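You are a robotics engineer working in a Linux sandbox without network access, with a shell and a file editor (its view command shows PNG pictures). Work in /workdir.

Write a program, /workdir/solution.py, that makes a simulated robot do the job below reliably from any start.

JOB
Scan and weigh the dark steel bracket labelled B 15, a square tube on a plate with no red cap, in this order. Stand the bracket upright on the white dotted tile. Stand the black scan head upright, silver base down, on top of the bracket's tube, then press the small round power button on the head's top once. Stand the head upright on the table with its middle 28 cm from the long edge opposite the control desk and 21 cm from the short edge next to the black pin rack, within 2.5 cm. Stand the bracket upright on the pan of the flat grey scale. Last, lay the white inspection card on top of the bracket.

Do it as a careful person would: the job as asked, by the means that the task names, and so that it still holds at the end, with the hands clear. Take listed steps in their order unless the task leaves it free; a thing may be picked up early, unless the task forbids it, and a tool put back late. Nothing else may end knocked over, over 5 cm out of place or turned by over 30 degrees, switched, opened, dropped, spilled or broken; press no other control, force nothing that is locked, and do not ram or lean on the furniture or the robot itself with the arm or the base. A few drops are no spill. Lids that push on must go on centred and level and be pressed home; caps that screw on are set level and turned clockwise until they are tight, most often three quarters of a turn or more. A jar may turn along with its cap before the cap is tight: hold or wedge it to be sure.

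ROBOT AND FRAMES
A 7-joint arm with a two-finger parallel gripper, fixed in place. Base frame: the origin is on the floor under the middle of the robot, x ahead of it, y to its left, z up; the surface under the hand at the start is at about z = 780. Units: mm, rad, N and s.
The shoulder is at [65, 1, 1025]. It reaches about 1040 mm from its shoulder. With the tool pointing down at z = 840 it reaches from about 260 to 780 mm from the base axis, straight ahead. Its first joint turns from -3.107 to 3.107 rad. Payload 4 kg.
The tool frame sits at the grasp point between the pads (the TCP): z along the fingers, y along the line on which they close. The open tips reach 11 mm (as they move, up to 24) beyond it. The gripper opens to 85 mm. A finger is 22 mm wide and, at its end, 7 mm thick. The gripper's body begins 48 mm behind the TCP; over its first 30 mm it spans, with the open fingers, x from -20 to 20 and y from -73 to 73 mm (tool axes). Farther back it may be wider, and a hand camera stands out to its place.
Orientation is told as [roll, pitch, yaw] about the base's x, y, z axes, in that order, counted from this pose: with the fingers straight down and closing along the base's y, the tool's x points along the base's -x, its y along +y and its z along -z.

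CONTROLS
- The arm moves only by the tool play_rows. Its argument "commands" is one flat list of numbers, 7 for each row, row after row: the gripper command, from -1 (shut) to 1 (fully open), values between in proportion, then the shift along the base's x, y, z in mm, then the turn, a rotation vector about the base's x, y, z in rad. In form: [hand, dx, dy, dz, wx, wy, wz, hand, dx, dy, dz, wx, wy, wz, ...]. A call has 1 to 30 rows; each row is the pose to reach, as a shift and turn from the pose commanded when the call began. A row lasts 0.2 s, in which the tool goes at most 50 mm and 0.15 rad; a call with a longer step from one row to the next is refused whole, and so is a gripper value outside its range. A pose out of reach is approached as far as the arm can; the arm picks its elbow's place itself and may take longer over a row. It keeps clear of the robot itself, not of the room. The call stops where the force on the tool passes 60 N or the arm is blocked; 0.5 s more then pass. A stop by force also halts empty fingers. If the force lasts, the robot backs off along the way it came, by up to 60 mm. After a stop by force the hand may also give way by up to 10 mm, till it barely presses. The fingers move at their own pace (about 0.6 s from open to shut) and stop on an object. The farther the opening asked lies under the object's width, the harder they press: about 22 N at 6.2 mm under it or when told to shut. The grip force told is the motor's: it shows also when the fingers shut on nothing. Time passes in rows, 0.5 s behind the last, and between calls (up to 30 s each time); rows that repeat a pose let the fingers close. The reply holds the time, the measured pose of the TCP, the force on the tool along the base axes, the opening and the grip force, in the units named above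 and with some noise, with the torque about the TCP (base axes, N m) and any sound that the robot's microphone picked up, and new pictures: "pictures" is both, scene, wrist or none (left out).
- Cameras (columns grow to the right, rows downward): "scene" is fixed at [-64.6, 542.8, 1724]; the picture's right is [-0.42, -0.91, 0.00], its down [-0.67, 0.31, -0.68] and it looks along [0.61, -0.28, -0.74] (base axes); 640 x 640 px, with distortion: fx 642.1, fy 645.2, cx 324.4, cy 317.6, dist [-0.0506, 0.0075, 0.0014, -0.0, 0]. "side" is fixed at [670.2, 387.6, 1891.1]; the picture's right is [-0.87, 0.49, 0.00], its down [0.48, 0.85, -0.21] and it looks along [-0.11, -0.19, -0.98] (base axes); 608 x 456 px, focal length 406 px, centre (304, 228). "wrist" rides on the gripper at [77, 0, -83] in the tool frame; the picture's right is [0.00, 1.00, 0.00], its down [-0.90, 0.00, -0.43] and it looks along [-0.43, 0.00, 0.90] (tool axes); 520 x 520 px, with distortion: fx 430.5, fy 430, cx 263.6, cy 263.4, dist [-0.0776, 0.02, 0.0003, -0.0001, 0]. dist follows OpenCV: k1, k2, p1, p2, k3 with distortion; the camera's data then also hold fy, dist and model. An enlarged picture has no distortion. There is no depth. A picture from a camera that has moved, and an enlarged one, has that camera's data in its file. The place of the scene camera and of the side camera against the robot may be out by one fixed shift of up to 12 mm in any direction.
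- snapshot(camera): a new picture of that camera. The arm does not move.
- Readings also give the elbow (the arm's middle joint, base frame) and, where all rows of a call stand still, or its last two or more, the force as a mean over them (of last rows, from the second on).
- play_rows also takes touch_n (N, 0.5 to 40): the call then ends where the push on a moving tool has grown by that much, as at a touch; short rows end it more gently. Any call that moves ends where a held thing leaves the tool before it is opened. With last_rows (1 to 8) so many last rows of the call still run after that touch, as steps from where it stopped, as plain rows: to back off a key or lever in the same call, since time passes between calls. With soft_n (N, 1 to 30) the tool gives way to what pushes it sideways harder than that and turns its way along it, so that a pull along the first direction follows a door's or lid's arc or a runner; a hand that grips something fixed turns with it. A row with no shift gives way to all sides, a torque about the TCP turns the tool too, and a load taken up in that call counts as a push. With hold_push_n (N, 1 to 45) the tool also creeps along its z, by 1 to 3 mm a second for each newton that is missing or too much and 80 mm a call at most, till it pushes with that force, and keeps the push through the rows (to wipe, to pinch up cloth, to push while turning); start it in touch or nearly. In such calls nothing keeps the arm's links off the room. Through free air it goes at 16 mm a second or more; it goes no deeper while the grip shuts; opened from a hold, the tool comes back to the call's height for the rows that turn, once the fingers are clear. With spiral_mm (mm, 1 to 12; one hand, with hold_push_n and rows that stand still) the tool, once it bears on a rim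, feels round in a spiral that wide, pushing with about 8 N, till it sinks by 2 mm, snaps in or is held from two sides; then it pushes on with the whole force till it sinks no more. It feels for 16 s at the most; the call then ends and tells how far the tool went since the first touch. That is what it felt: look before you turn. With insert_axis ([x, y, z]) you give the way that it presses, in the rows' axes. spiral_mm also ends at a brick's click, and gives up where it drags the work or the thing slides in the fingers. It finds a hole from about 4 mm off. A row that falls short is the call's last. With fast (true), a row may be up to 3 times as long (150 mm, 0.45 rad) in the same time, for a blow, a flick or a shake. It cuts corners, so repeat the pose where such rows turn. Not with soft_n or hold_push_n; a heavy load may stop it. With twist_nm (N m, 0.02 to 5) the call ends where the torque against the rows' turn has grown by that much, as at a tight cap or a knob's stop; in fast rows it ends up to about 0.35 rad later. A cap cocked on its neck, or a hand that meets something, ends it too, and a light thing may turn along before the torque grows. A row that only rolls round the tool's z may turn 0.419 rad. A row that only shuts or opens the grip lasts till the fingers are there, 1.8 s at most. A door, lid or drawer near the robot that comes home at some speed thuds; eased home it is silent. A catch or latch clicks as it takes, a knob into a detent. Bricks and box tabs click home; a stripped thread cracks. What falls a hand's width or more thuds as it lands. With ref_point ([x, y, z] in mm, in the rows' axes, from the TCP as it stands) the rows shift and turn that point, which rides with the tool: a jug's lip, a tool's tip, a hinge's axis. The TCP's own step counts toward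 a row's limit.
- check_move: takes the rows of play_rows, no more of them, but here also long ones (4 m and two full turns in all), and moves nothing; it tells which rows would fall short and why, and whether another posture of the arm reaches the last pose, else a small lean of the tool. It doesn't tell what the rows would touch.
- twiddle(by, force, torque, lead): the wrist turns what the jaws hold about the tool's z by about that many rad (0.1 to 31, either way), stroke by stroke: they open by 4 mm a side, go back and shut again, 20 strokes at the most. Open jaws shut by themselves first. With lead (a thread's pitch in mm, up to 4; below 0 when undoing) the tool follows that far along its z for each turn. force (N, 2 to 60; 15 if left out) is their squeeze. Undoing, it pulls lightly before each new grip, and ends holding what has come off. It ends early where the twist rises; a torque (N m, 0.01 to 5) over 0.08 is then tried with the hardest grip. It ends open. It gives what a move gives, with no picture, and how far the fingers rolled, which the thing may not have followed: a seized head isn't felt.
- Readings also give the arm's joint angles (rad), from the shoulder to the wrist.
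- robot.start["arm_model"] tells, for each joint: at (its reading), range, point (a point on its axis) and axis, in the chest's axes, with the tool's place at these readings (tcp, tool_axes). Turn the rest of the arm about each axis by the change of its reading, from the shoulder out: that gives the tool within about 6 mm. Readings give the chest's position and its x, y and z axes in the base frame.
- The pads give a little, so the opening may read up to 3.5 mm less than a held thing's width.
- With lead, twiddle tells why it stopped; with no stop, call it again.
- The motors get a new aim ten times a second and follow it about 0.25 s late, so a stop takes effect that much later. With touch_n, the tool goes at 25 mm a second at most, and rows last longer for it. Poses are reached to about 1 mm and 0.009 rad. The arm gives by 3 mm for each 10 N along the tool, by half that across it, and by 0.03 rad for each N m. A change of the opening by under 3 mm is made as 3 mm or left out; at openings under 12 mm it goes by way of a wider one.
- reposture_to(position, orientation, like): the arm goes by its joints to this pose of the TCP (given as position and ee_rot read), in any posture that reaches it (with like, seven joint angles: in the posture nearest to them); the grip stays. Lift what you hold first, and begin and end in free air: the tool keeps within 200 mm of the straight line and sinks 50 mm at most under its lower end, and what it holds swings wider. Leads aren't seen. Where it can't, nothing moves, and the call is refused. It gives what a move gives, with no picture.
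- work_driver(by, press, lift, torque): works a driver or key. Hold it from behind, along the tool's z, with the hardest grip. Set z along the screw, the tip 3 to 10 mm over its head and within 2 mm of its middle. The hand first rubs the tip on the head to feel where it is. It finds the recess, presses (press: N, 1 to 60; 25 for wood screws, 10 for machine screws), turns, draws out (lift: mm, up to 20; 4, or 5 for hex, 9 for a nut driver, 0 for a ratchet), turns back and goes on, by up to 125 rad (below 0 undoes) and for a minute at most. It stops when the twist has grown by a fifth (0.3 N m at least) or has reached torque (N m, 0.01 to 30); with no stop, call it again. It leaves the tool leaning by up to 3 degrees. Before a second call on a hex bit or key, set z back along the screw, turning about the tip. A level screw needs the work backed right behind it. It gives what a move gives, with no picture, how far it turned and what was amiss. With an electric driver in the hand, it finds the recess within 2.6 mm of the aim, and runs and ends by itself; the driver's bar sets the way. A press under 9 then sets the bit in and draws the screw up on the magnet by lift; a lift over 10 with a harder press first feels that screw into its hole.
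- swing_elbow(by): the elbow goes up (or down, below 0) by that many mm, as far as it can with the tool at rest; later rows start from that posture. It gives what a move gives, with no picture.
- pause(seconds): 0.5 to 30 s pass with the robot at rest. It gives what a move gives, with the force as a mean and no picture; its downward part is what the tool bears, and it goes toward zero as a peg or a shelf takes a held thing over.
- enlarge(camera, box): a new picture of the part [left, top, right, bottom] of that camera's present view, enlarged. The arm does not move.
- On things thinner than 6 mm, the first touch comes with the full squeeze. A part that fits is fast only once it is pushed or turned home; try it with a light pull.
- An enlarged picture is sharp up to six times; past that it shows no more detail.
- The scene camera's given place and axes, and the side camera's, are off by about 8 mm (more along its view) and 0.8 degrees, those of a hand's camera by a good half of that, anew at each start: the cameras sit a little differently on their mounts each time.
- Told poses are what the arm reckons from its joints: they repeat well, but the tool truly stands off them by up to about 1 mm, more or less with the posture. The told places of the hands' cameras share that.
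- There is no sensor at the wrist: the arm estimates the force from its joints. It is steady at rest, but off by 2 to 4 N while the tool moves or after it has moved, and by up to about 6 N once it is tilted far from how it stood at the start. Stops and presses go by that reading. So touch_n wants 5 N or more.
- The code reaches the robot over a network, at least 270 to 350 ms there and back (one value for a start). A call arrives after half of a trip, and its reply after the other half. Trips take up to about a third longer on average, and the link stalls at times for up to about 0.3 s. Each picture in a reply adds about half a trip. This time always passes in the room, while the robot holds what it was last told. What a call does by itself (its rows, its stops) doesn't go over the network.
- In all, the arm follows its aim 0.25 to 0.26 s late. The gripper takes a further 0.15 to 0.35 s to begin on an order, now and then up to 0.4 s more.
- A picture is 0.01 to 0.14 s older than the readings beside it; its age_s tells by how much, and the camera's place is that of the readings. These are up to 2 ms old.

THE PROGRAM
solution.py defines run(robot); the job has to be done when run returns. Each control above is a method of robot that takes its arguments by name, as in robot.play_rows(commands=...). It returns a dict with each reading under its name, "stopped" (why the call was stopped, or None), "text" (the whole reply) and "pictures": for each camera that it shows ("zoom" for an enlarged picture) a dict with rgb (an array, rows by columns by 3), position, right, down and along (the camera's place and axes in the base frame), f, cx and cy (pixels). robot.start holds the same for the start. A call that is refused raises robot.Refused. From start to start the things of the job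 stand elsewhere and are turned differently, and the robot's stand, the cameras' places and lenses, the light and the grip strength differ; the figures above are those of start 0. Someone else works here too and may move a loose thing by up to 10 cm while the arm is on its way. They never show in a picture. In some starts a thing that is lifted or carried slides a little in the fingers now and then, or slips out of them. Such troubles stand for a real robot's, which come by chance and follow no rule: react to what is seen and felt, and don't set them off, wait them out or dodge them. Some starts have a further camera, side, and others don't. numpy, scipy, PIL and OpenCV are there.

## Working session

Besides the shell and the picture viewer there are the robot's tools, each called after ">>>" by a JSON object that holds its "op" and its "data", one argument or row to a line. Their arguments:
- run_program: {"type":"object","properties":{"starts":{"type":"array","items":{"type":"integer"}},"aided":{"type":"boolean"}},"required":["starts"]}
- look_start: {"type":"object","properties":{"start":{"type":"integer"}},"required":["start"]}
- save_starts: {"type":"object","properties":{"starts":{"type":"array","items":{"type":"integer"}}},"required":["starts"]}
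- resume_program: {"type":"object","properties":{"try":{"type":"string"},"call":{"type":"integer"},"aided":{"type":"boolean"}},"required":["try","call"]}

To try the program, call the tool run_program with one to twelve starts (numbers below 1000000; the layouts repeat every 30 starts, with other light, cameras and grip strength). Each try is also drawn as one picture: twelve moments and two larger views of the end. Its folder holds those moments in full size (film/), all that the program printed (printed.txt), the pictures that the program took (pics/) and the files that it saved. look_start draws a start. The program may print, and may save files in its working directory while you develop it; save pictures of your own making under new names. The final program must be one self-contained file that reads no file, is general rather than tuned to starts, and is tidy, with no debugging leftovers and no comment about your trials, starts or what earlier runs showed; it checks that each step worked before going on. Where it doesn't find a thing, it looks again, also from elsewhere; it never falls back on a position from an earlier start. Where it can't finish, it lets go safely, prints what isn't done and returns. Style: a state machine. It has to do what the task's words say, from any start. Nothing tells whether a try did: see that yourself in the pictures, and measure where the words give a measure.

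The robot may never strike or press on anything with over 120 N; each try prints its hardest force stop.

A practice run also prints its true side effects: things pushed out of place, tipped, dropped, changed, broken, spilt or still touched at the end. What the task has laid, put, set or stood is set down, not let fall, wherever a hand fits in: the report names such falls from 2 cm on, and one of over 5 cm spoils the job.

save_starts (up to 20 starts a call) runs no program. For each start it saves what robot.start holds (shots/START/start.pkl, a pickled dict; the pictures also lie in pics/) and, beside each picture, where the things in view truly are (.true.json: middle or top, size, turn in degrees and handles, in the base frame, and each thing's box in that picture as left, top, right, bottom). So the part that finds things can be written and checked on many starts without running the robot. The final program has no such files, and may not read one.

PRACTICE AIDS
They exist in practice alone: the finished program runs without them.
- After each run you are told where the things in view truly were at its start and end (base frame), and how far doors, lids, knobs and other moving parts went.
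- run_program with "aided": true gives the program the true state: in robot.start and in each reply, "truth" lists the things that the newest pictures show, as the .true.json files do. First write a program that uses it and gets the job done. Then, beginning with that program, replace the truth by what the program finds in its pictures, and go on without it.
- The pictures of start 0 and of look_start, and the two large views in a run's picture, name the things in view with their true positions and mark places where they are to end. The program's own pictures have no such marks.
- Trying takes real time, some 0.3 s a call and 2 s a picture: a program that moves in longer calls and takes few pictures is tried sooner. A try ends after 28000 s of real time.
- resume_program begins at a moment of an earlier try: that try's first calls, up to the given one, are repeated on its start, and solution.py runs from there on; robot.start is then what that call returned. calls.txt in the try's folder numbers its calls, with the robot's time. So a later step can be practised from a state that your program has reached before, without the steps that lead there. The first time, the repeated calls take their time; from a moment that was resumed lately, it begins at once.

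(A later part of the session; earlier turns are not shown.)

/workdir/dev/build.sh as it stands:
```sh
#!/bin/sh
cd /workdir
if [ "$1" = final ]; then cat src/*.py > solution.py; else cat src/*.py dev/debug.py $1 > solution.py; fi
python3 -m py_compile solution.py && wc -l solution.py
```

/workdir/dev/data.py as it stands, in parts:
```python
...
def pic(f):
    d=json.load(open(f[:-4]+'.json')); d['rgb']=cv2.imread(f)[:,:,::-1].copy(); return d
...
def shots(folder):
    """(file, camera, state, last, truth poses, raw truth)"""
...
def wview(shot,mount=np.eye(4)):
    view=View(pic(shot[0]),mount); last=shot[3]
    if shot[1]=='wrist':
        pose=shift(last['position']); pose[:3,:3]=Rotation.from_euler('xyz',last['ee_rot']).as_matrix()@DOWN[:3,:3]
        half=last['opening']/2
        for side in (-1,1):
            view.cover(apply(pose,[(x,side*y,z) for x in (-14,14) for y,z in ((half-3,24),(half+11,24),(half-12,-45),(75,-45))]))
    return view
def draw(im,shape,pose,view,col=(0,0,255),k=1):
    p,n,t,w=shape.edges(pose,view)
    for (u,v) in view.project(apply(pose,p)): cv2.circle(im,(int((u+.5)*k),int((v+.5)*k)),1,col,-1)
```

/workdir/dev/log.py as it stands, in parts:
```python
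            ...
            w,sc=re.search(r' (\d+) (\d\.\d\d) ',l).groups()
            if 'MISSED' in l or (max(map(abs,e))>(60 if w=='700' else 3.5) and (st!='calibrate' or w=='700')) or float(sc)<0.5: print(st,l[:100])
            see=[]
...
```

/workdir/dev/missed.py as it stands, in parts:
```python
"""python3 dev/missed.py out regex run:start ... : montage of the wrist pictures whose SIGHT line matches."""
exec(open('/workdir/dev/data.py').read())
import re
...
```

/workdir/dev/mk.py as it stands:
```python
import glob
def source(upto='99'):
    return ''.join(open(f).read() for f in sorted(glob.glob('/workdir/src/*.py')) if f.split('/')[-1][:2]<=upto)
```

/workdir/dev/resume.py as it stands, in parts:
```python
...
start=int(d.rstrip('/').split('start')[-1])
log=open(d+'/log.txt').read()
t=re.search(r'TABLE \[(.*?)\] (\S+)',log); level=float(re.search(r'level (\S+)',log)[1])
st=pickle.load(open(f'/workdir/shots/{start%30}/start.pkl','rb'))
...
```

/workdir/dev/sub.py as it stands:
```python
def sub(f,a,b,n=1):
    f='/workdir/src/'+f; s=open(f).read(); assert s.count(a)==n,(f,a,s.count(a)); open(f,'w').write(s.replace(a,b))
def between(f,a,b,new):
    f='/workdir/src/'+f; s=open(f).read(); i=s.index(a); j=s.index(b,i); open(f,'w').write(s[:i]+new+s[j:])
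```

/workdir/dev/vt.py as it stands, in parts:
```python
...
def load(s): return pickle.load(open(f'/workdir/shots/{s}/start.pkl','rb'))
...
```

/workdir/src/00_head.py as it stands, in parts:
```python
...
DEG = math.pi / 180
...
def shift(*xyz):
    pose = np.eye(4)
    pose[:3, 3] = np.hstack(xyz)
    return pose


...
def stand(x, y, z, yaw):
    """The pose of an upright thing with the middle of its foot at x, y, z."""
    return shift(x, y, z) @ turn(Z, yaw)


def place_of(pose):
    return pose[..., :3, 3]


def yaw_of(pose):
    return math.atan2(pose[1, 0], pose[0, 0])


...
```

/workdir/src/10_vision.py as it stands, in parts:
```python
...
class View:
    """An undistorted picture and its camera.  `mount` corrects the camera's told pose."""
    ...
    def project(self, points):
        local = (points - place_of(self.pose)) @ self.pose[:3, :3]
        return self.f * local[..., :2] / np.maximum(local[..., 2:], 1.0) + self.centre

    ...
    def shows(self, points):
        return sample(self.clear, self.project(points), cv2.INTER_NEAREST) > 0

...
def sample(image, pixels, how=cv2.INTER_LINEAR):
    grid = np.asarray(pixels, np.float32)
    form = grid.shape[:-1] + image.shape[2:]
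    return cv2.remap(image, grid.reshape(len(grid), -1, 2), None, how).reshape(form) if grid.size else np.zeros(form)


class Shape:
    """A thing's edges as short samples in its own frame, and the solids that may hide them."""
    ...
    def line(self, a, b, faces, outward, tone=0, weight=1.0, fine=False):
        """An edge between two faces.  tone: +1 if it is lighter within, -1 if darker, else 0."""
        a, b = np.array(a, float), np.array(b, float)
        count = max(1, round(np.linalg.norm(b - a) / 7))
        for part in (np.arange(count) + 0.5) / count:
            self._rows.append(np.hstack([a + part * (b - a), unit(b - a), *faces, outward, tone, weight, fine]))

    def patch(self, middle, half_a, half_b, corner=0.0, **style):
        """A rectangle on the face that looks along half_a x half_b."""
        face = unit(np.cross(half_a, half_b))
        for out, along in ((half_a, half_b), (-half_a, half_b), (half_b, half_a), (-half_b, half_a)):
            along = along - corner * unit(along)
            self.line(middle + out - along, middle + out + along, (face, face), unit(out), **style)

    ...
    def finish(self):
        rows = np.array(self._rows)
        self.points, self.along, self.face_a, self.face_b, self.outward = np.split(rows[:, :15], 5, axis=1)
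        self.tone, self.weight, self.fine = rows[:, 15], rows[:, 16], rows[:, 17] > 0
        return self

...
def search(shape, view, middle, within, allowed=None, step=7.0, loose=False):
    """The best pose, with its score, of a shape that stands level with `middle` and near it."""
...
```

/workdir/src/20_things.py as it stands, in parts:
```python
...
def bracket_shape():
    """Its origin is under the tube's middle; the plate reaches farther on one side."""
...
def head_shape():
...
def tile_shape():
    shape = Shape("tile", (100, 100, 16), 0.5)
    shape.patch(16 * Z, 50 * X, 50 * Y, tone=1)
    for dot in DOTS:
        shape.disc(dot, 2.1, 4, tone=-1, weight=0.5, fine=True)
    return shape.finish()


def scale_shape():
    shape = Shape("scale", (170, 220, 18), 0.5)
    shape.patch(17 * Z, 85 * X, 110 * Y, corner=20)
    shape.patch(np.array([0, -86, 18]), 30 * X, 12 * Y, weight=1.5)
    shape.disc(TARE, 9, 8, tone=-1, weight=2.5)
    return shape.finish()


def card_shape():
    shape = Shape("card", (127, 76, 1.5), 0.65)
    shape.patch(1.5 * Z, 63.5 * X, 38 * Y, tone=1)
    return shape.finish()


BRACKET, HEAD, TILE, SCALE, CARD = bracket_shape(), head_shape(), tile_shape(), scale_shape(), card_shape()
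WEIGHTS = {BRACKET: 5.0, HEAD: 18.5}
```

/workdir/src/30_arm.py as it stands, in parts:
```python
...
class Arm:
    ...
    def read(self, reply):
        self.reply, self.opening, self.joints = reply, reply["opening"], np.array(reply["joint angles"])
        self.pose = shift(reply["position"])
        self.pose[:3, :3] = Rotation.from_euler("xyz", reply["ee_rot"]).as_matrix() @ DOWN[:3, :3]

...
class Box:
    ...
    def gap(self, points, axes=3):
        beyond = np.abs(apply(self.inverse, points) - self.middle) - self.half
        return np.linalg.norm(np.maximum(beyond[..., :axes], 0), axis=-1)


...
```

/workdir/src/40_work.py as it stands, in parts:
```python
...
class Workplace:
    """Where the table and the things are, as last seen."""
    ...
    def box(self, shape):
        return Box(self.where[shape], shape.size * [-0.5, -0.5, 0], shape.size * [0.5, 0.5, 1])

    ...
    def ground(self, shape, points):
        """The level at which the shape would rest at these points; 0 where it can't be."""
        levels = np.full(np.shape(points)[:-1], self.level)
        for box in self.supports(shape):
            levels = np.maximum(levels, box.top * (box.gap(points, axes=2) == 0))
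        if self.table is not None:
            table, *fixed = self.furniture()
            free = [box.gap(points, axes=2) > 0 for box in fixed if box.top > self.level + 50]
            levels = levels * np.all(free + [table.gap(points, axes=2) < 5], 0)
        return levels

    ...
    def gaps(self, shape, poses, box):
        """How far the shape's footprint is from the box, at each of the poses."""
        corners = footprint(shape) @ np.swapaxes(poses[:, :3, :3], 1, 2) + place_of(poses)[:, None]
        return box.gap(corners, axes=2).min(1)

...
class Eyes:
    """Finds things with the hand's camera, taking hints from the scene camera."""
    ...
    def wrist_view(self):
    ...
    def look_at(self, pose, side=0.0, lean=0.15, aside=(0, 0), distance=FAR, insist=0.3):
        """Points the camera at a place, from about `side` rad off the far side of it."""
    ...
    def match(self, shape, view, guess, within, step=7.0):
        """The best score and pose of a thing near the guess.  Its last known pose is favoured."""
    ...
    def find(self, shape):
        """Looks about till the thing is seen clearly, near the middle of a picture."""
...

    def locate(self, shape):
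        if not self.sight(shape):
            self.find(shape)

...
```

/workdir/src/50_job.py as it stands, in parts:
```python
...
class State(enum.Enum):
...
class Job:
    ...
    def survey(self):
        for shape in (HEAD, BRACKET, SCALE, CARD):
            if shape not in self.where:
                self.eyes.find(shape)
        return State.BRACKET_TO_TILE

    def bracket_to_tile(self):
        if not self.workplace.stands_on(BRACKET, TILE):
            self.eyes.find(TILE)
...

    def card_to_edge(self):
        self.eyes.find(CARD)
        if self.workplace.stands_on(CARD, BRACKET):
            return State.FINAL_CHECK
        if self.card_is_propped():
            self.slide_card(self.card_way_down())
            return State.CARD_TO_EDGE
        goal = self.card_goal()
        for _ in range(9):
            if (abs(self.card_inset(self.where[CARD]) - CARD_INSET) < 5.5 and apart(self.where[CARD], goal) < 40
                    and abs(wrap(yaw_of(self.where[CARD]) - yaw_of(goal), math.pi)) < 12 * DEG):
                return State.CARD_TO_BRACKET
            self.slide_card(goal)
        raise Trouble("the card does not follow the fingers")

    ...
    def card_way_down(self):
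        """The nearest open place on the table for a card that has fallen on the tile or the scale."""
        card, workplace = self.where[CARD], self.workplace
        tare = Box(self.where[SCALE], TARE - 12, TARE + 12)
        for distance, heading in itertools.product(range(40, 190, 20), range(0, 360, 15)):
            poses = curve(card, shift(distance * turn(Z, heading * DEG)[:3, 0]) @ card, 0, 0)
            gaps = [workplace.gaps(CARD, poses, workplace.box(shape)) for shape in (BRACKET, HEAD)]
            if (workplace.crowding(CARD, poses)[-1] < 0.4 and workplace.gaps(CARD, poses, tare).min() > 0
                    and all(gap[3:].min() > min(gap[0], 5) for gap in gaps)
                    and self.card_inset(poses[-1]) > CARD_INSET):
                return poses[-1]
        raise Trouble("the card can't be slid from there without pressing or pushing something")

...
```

View /tmp/m.png

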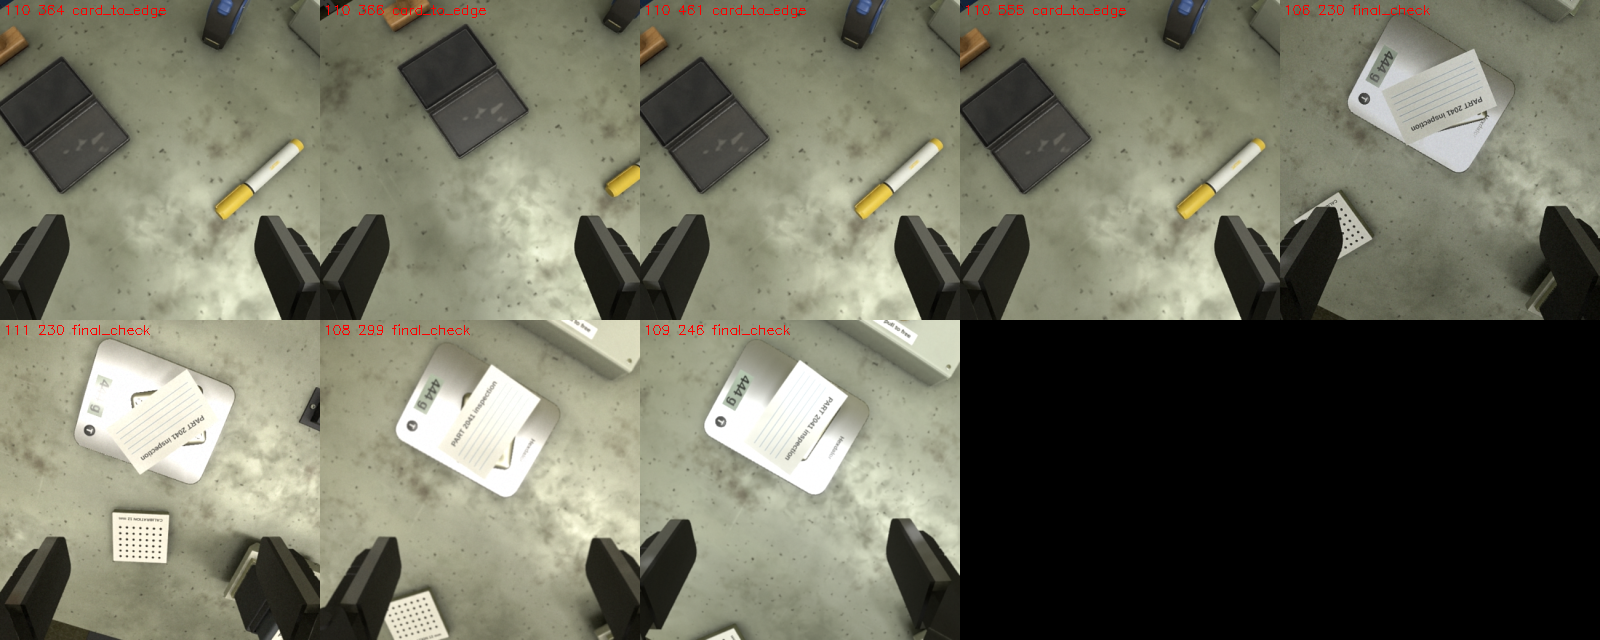

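```bash
cd /workdir; cat > /tmp/e1.py <<'EOF'
exec(open('/workdir/dev/sub.py').read())
sub('40_work.py','''            free = [box.gap(points, axes=2) > 0 for box in fixed if box.top > self.level + 50]
''','''            free = [box.gap(points, axes=2) > 0 for box in fixed]
''')
EOF
python3 /tmp/e1.py; cat dev/data.py; python3 - <<'EOF'
import json,glob
f=sorted(glob.glob('/workdir/shots/20/**/*.true.json',recursive=True)); print(f)
for g in f:
    d=json.load(open(g)); d=d if isinstance(d,list) else d.get('things',d)
    print([t['name'] for t in d])
EOF
```

```text
"""Loads the pictures of runs with their truth."""
import sys,glob,pickle,json,time; sys.path.insert(0,'/workdir/dev')
from mk import source
exec(source('40'))
np.set_printoptions(precision=2,suppress=True,linewidth=200)
cv2.setNumThreads(1)
NAMES={'welded bracket':BRACKET,'black scan head':HEAD,'calibration tile':TILE,'parts scale pan':SCALE,'index card':CARD}
def pic(f):
    d=json.load(open(f[:-4]+'.json')); d['rgb']=cv2.imread(f)[:,:,::-1].copy(); return d
def tpose(t):
    sh=NAMES[t['name']]; c=t.get('centre',t.get('top'))
    return stand(c[0],c[1]+(18 if sh is SCALE else 0),t['foot_top_z'][0] if 'foot_top_z' in t else 780,t['yaw']*DEG)@shift(-8.75*(sh is BRACKET),0,0)
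def shots(folder):
    """(file, camera, state, last, truth poses, raw truth)"""
    if not folder.startswith('/'): folder=glob.glob(f'/workdir/runs/{int(folder.split(":")[0]):03d}_start{folder.split(":")[1]}')[0]
    S=pickle.load(open(folder+'/shots.pkl','rb'))
    files=[f for f in sorted(glob.glob(folder+'/pics/*.png')) if not f.split('/')[-1].startswith('000_') and f[-9:]!='_zoom.png' and __import__('os').path.exists(f[:-4]+'.json')]
    out=[]; i=0
    for s in S:
        for j in range(i,len(files)):
            d=json.load(open(files[j][:-4]+'.json'))
            if files[j].endswith(s[0]+'.png') and np.allclose(d['position'],s[1],atol=0.06):
                out.append((files[j],s[0],s[3],s[4],{NAMES[k]:tpose(t) for k,t in s[5].items()},s[5])); i=j+1; break
    return out
def wview(shot,mount=np.eye(4)):
    view=View(pic(shot[0]),mount); last=shot[3]
    if shot[1]=='wrist':
        pose=shift(last['position']); pose[:3,:3]=Rotation.from_euler('xyz',last['ee_rot']).as_matrix()@DOWN[:3,:3]
        half=last['opening']/2
        for side in (-1,1):
            view.cover(apply(pose,[(x,side*y,z) for x in (-14,14) for y,z in ((half-3,24),(half+11,24),(half-12,-45),(75,-45))]))
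    return view
def draw(im,shape,pose,view,col=(0,0,255),k=1):
    p,n,t,w=shape.edges(pose,view)
    for (u,v) in view.project(apply(pose,p)): cv2.circle(im,(int((u+.5)*k),int((v+.5)*k)),1,col,-1)
['/workdir/shots/20/pics/000_scene.true.json', '/workdir/shots/20/pics/000_side.true.json', '/workdir/shots/20/pics/000_wrist.true.json']
['welded bracket', 'calibration tile', 'black scan head', 'scan head power button', 'welding table top', 'parts scale pan', 'index card', 'parts scale tare button', 'battery pack', 'parts scale', 'pack catch lever']
['welded bracket', 'calibration tile', 'black scan head', 'scan head power button', 'welding table top', 'parts scale pan', 'index card', 'parts scale tare button', 'battery pack', 'parts scale', 'pack catch lever']
['welded bracket', 'calibration tile', 'black scan head', 'scan head power button', 'welding table top', 'parts scale pan', 'index card', 'parts scale tare button', 'battery pack', 'parts scale', 'pack catch lever']
```

```bash
cd /workdir; export OMP_NUM_THREADS=1; cat > dev/t14.py <<'EOF'
exec(open('/workdir/dev/data.py').read())
ims=[]
for s in range(30):
    f=f'/workdir/shots/{s}/pics/000_scene.png'; v=View(pic(f)); T={t['name']:t for t in (lambda d:d if isinstance(d,list) else d['things'])(json.load(open(f[:-4]+'.true.json')))}
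    c=np.array(T['welding table top']['top'])-[445,670,0]
    xs=np.arange(-20,680,2.5); ys=np.arange(1150,500,-2.5)
    P=np.stack(np.meshgrid(xs,ys,0),-1)[:,:,0]+c
    im=sample(v.rgb,v.project(P))[:,:,::-1].copy(); cv2.putText(im,str(s),(3,14),0,0.5,(0,0,255),2); ims.append(im)
cv2.imwrite('/tmp/m.png',np.vstack([np.hstack(ims[i:i+6]) for i in range(0,30,6)]))
EOF
python3 dev/t14.py
```

```text
(no output)
```

View /tmp/m.png

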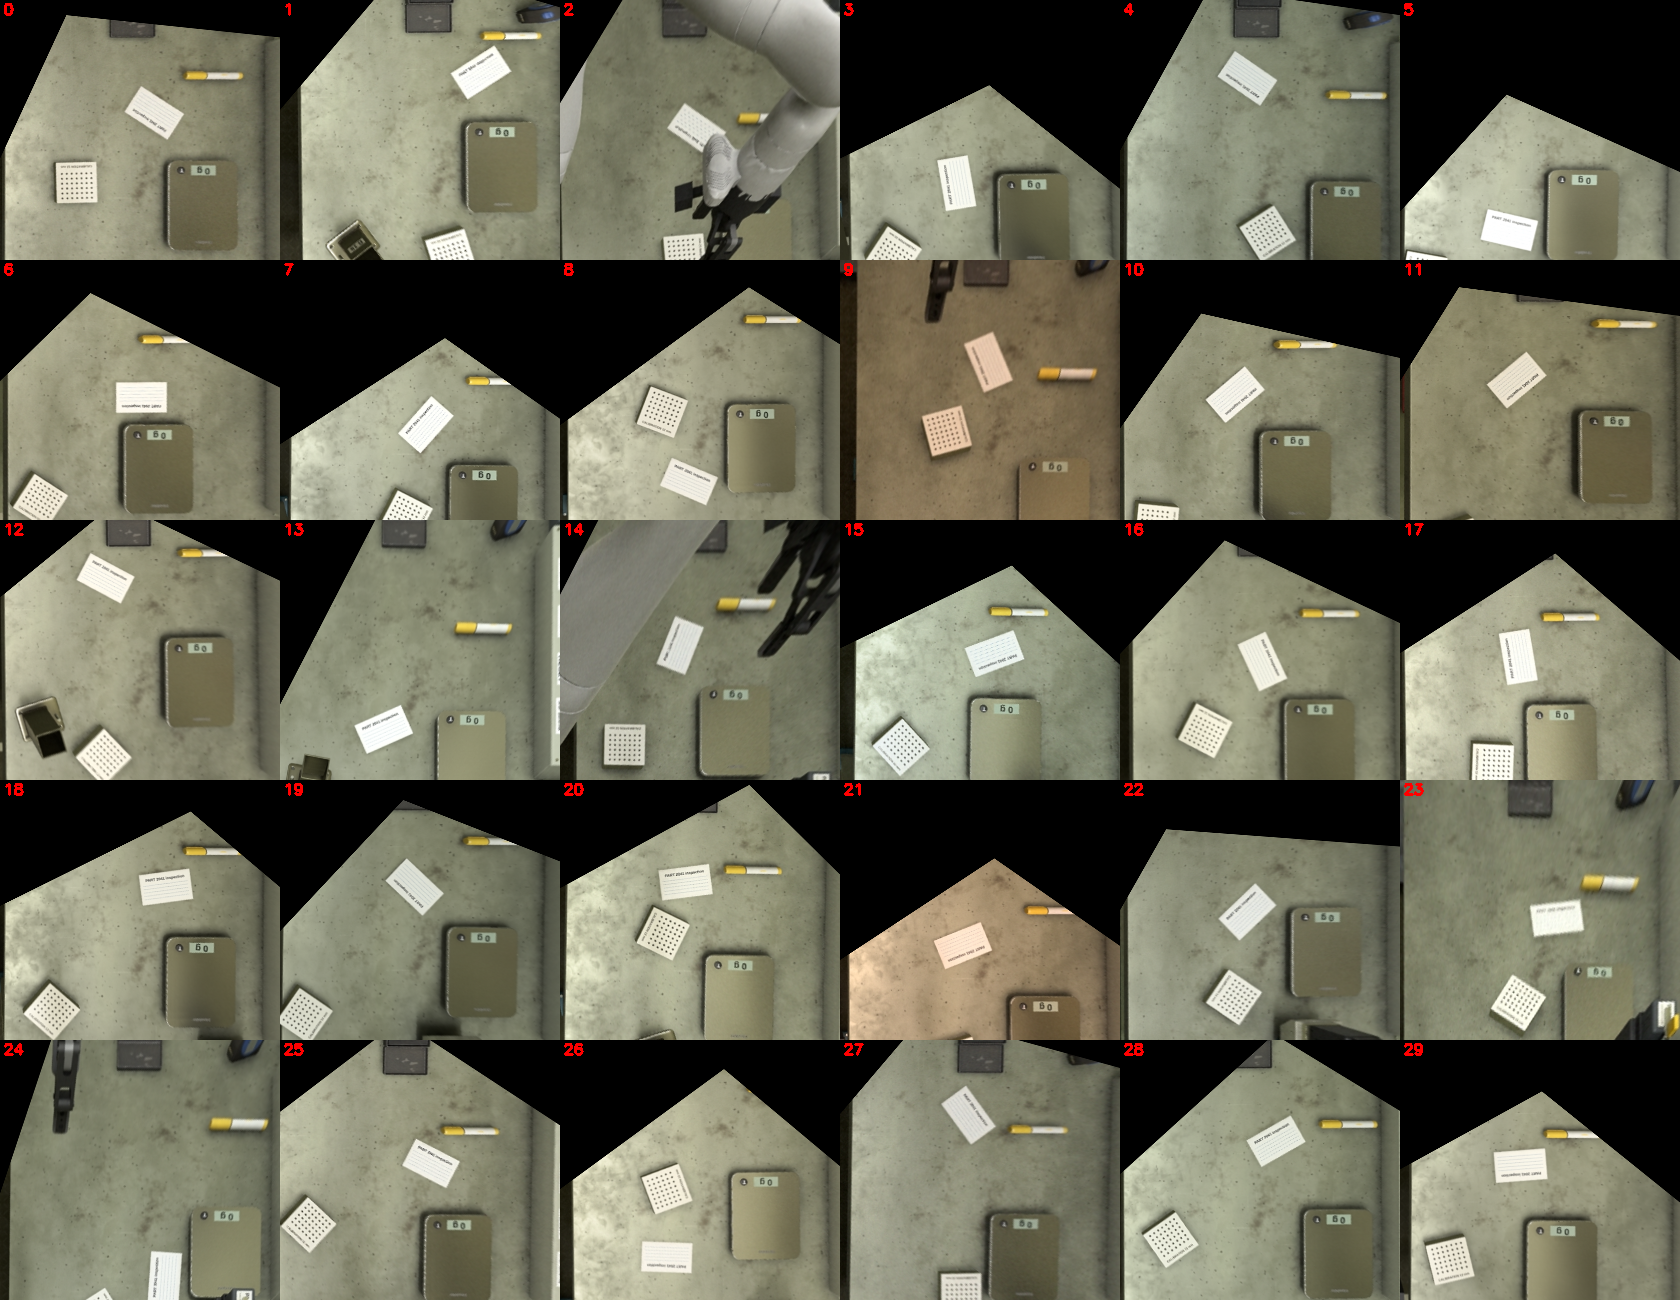

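```bash
cd /workdir; export OMP_NUM_THREADS=1; cat > dev/t15.py <<'EOF'
exec(open('/workdir/dev/data.py').read())
S=shots('018:110'); m=np.load('/workdir/runs/018_start110/mount.npy'); ims=[]
for s in S:
    if s[1]!='wrist': continue
    v=wview(s,m); c=np.array([728,600,789.])
    if v.shows(c+np.array([[-80,0,0],[80,0,0],[0,30,0],[0,-30,0]])).all() and len(ims)<6 and (not ims or np.linalg.norm(place_of(v.pose)-last)>120):
        last=place_of(v.pose)
        P=np.stack(np.meshgrid(np.arange(-90,90,0.25),np.arange(25,-25,-0.25),0),-1)[:,:,0]+c
        im=sample(v.rgb,v.project(P))[:,:,::-1].copy()
        for x in range(-80,81,10): cv2.line(im,((x+90)*4,0),((x+90)*4,14 if x else 30),(0,0,255))
        for y in range(-20,21,10): cv2.line(im,(0,(25-y)*4),(14,(25-y)*4),(0,0,255))
        cv2.putText(im,str(last.round()),(20,190),0,0.5,(0,0,255),1); ims.append(im)
ims+=[ims[0]*0]*(6-len(ims))
cv2.imwrite('/tmp/m.png',np.vstack([np.hstack(ims[i:i+2]) for i in range(0,6,2)]))
EOF
python3 dev/t15.py
```

```text
(no output)
```

View /tmp/m.png

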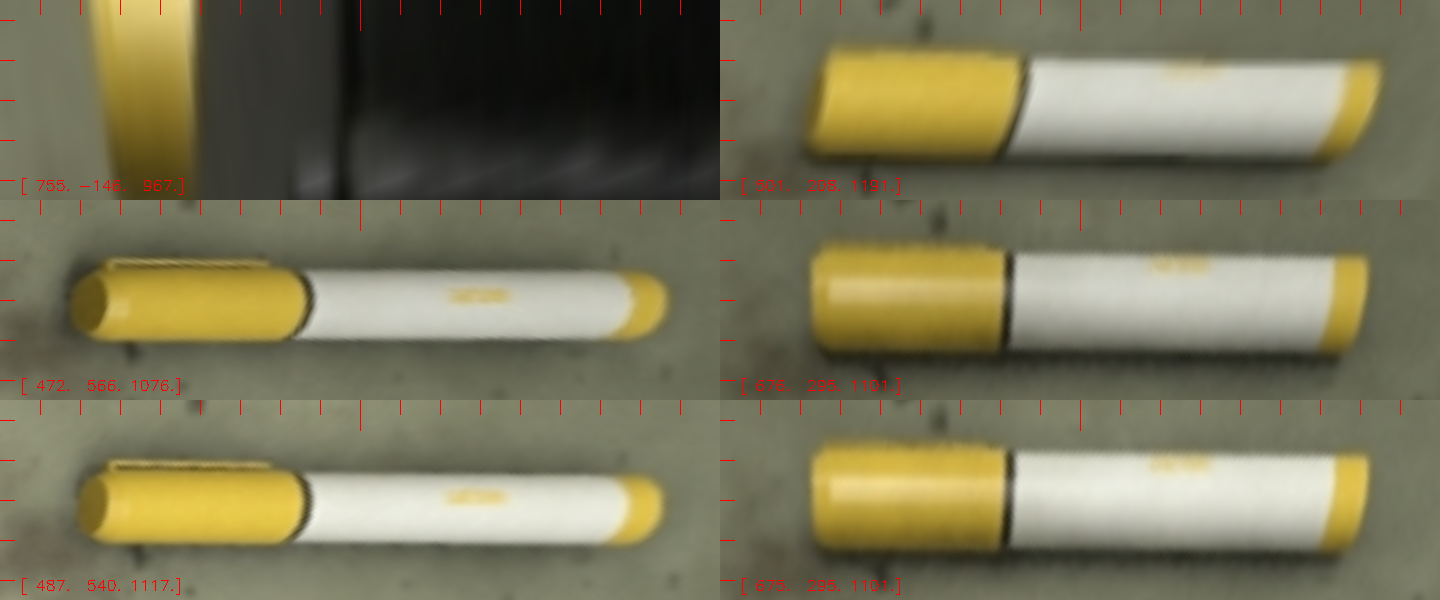

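```bash
cd /workdir; export OMP_NUM_THREADS=1 OPENBLAS_NUM_THREADS=1; cat > /tmp/e1.py <<'EOF'
exec(open('/workdir/dev/sub.py').read())
sub('20_things.py','''BRACKET, HEAD, TILE, SCALE, CARD = bracket_shape(), head_shape(), tile_shape(), scale_shape(), card_shape()
''','''def pen_shape():
    shape = Shape("marker pen", (140, 20, 18), 0.6)
    shape.patch(9 * Z, 68 * X, 9.5 * Y, tone=1)
    return shape.finish()


BRACKET, HEAD, TILE, SCALE = bracket_shape(), head_shape(), tile_shape(), scale_shape()
CARD, PEN = card_shape(), pen_shape()
''')
EOF
python3 /tmp/e1.py; cat > dev/t16.py <<'EOF'
exec(open('/workdir/dev/data.py').read())
import re
ims=[]
for folder in sorted(glob.glob('/workdir/runs/01[678]_start*')):
    S=[s for s in shots(folder) if s[2]=='card_to_edge' and s[1]=='wrist']
    if not S: continue
    s=S[0]; m=np.load(folder+'/mount.npy'); v=wview(s,m)
    t=re.search(r'TABLE \[(.*?)\] (\S+)',open(folder+'/log.txt').read())
    w=Workplace(); w.table=stand(*[float(x) for x in t[1].split()],float(t[2])*DEG); w.where=dict(s[4])
    e=Eyes(None,None,w); e.calibrated=True
    if CARD not in w.where: continue
    t0=time.time(); merit,pose=e.match(PEN,v,w.where[CARD].copy(),270)
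    print(folder[-8:],round(merit,2),(place_of(pose)-place_of(w.table))[:2].round(),round(yaw_of(pose)/DEG),'gap',w.gaps(PEN,pose[None],w.box(CARD)).round(),round(time.time()-t0,1))
    im=v.rgb[:,:,::-1].copy(); draw(im,PEN,pose,v); im=cv2.resize(im,(260,260),interpolation=cv2.INTER_AREA); cv2.putText(im,folder.split('start')[-1]+' %.2f'%merit,(3,14),0,0.5,(0,0,255),2); ims.append(im)
ims+=[ims[0]*0]*(-len(ims)%6)
cv2.imwrite('/tmp/m.png',np.vstack([np.hstack(ims[i:i+6]) for i in range(0,len(ims),6)]))
EOF
python3 dev/t16.py
```

```text
6_start1 0.46 [464. 835.] -179 gap [58.] 0.3
_start11 0.43 [235. 893.] 40 gap [0.] 0.3
_start27 0.57 [458. 927.] 178 gap [31.] 0.3
6_start4 0.43 [310. 988.] 146 gap [0.] 0.5
start100 0.46 [393. 705.] -179 gap [61.] 0.4
start103 0.45 [ 18. 386.] 90 gap [220.] 0.3
start104 0.43 [ 16. 636.] 89 gap [190.] 0.3
start105 0.57 [393. 929.] 0 gap [37.] 0.4
_start92 0.41 [361. 850.] -36 gap [0.] 0.6
_start93 0.46 [366. 637.] -90 gap [46.] 0.3
_start95 0.44 [354. 638.] 90 gap [17.] 0.4
_start96 0.47 [289. 647.] -90 gap [26.] 0.4
_start97 0.46 [407. 573.] 90 gap [70.] 0.3
_start98 0.45 [273. 771.] 69 gap [55.] 0.4
_start99 0.51 [513. 846.] -2 gap [62.] 0.5
start106 0.45 [443. 706.] 0 gap [43.] 0.3
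start107 0.47 [373. 704.] 0 gap [53.] 0.4
start108 0.49 [481. 752.] 0 gap [82.] 0.4
start109 0.43 [408. 703.] 90 gap [61.] 0.4
start110 0.42 [286. 919.] 8 gap [0.] 0.4
start111 0.47 [281. 779.] -159 gap [0.] 0.3
start112 0.45 [405. 671.] 90 gap [80.] 0.5
start113 0.48 [466. 673.] -180 gap [97.] 0.3
```

View /tmp/m.png

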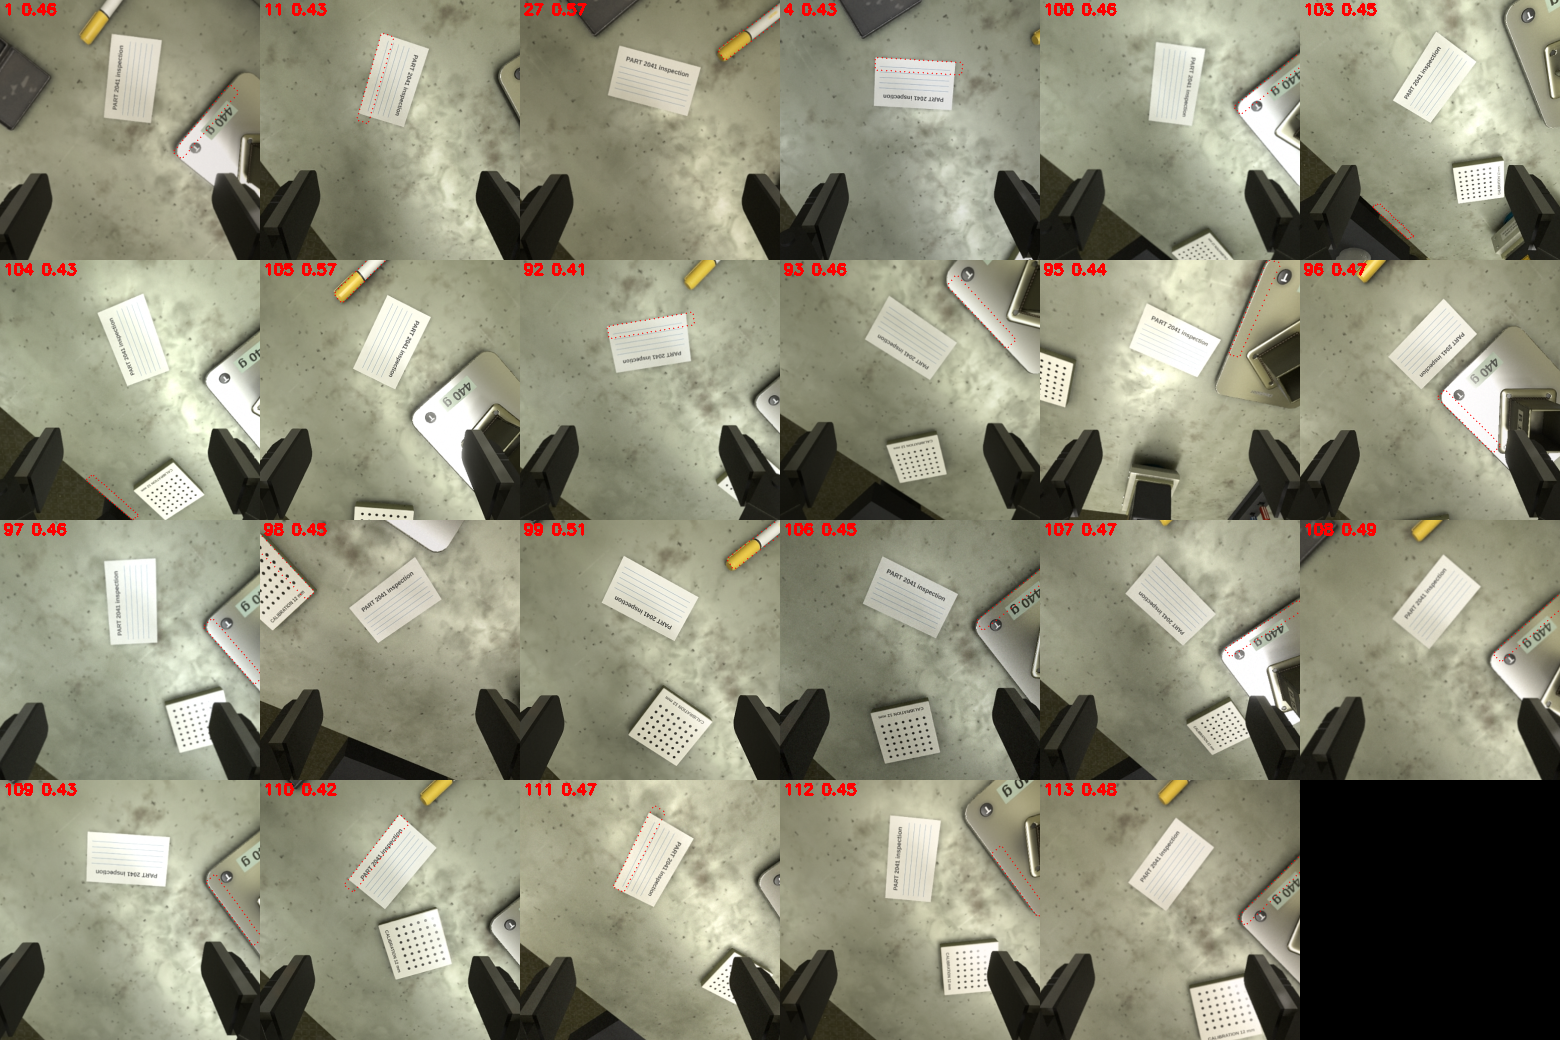

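```bash
cd /workdir; cat > /tmp/e1.py <<'EOF'
exec(open('/workdir/dev/sub.py').read())
sub('40_work.py','''    def locate(self, shape):
''','''    def look_for_pen(self):
        """Notes the marker pen if it lies near the card, where it could be in the way."""
        beyond = shift(110, 90, 0) @ self.workplace.where[CARD]
        self.look_at(beyond, distance=300)
        merit, pose = self.match(PEN, self.wrist_view(), beyond, 270, step=5)
        if merit >= PEN.least:
            self.workplace.where[PEN] = pose

    def locate(self, shape):
''')
sub('50_job.py','''                self.eyes.find(shape)
        return State.BRACKET_TO_TILE
''','''                self.eyes.find(shape)
        with contextlib.suppress(OutOfReach):
            self.eyes.look_for_pen()
        return State.BRACKET_TO_TILE
''')
sub('50_job.py','''for shape in (BRACKET, HEAD)]
            if (workplace.crowding''','''for shape in self.where.keys() & {BRACKET, HEAD, PEN}]
            if (workplace.crowding''')
EOF
python3 /tmp/e1.py; sed -i "s/if 'MISSED' in l or/if 'marker' in l or 'MISSED' in l or/" dev/log.py; sh dev/build.sh; export OMP_NUM_THREADS=1 OPENBLAS_NUM_THREADS=1; timeout 200 python3 dev/mock.py 0 3 | tail -8
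```

```text
1506 solution.py
 0  16s 106 |BT 1.4 J 0.4 |HB 0.5 1.9 J |PB 0.8 |HT 0.3 |BS 0.0 0.4 |CE 0.0 1.6 1.3 1.3 1.3 |CB 0.0 0.7 |FC 0.0 0.5
 1  18s 129 |BT 0.2 0.3 |HB 0.4 NONE |HR 10.1(skew 12) J |HB 0.4 0.7 |PB 1.2 |HT 1.3 |BS 0.0 0.0 |CE 0.0 4.7 1.3 0.0 0.0 0.8 |CB 0.0 2.8 J |FC 0.0 0.6
 2  16s 119 |BT 1.4 J 0.8 |HB 0.4 NONE |HR 1.6 J |HB 0.4 0.8 |PB 1.3 |HT 1.2 |BS 0.0 0.0 |CE 0.0 2.8 0.0 0.0 0.0 |CB 0.0 2.1 |FC 0.0 0.5
```

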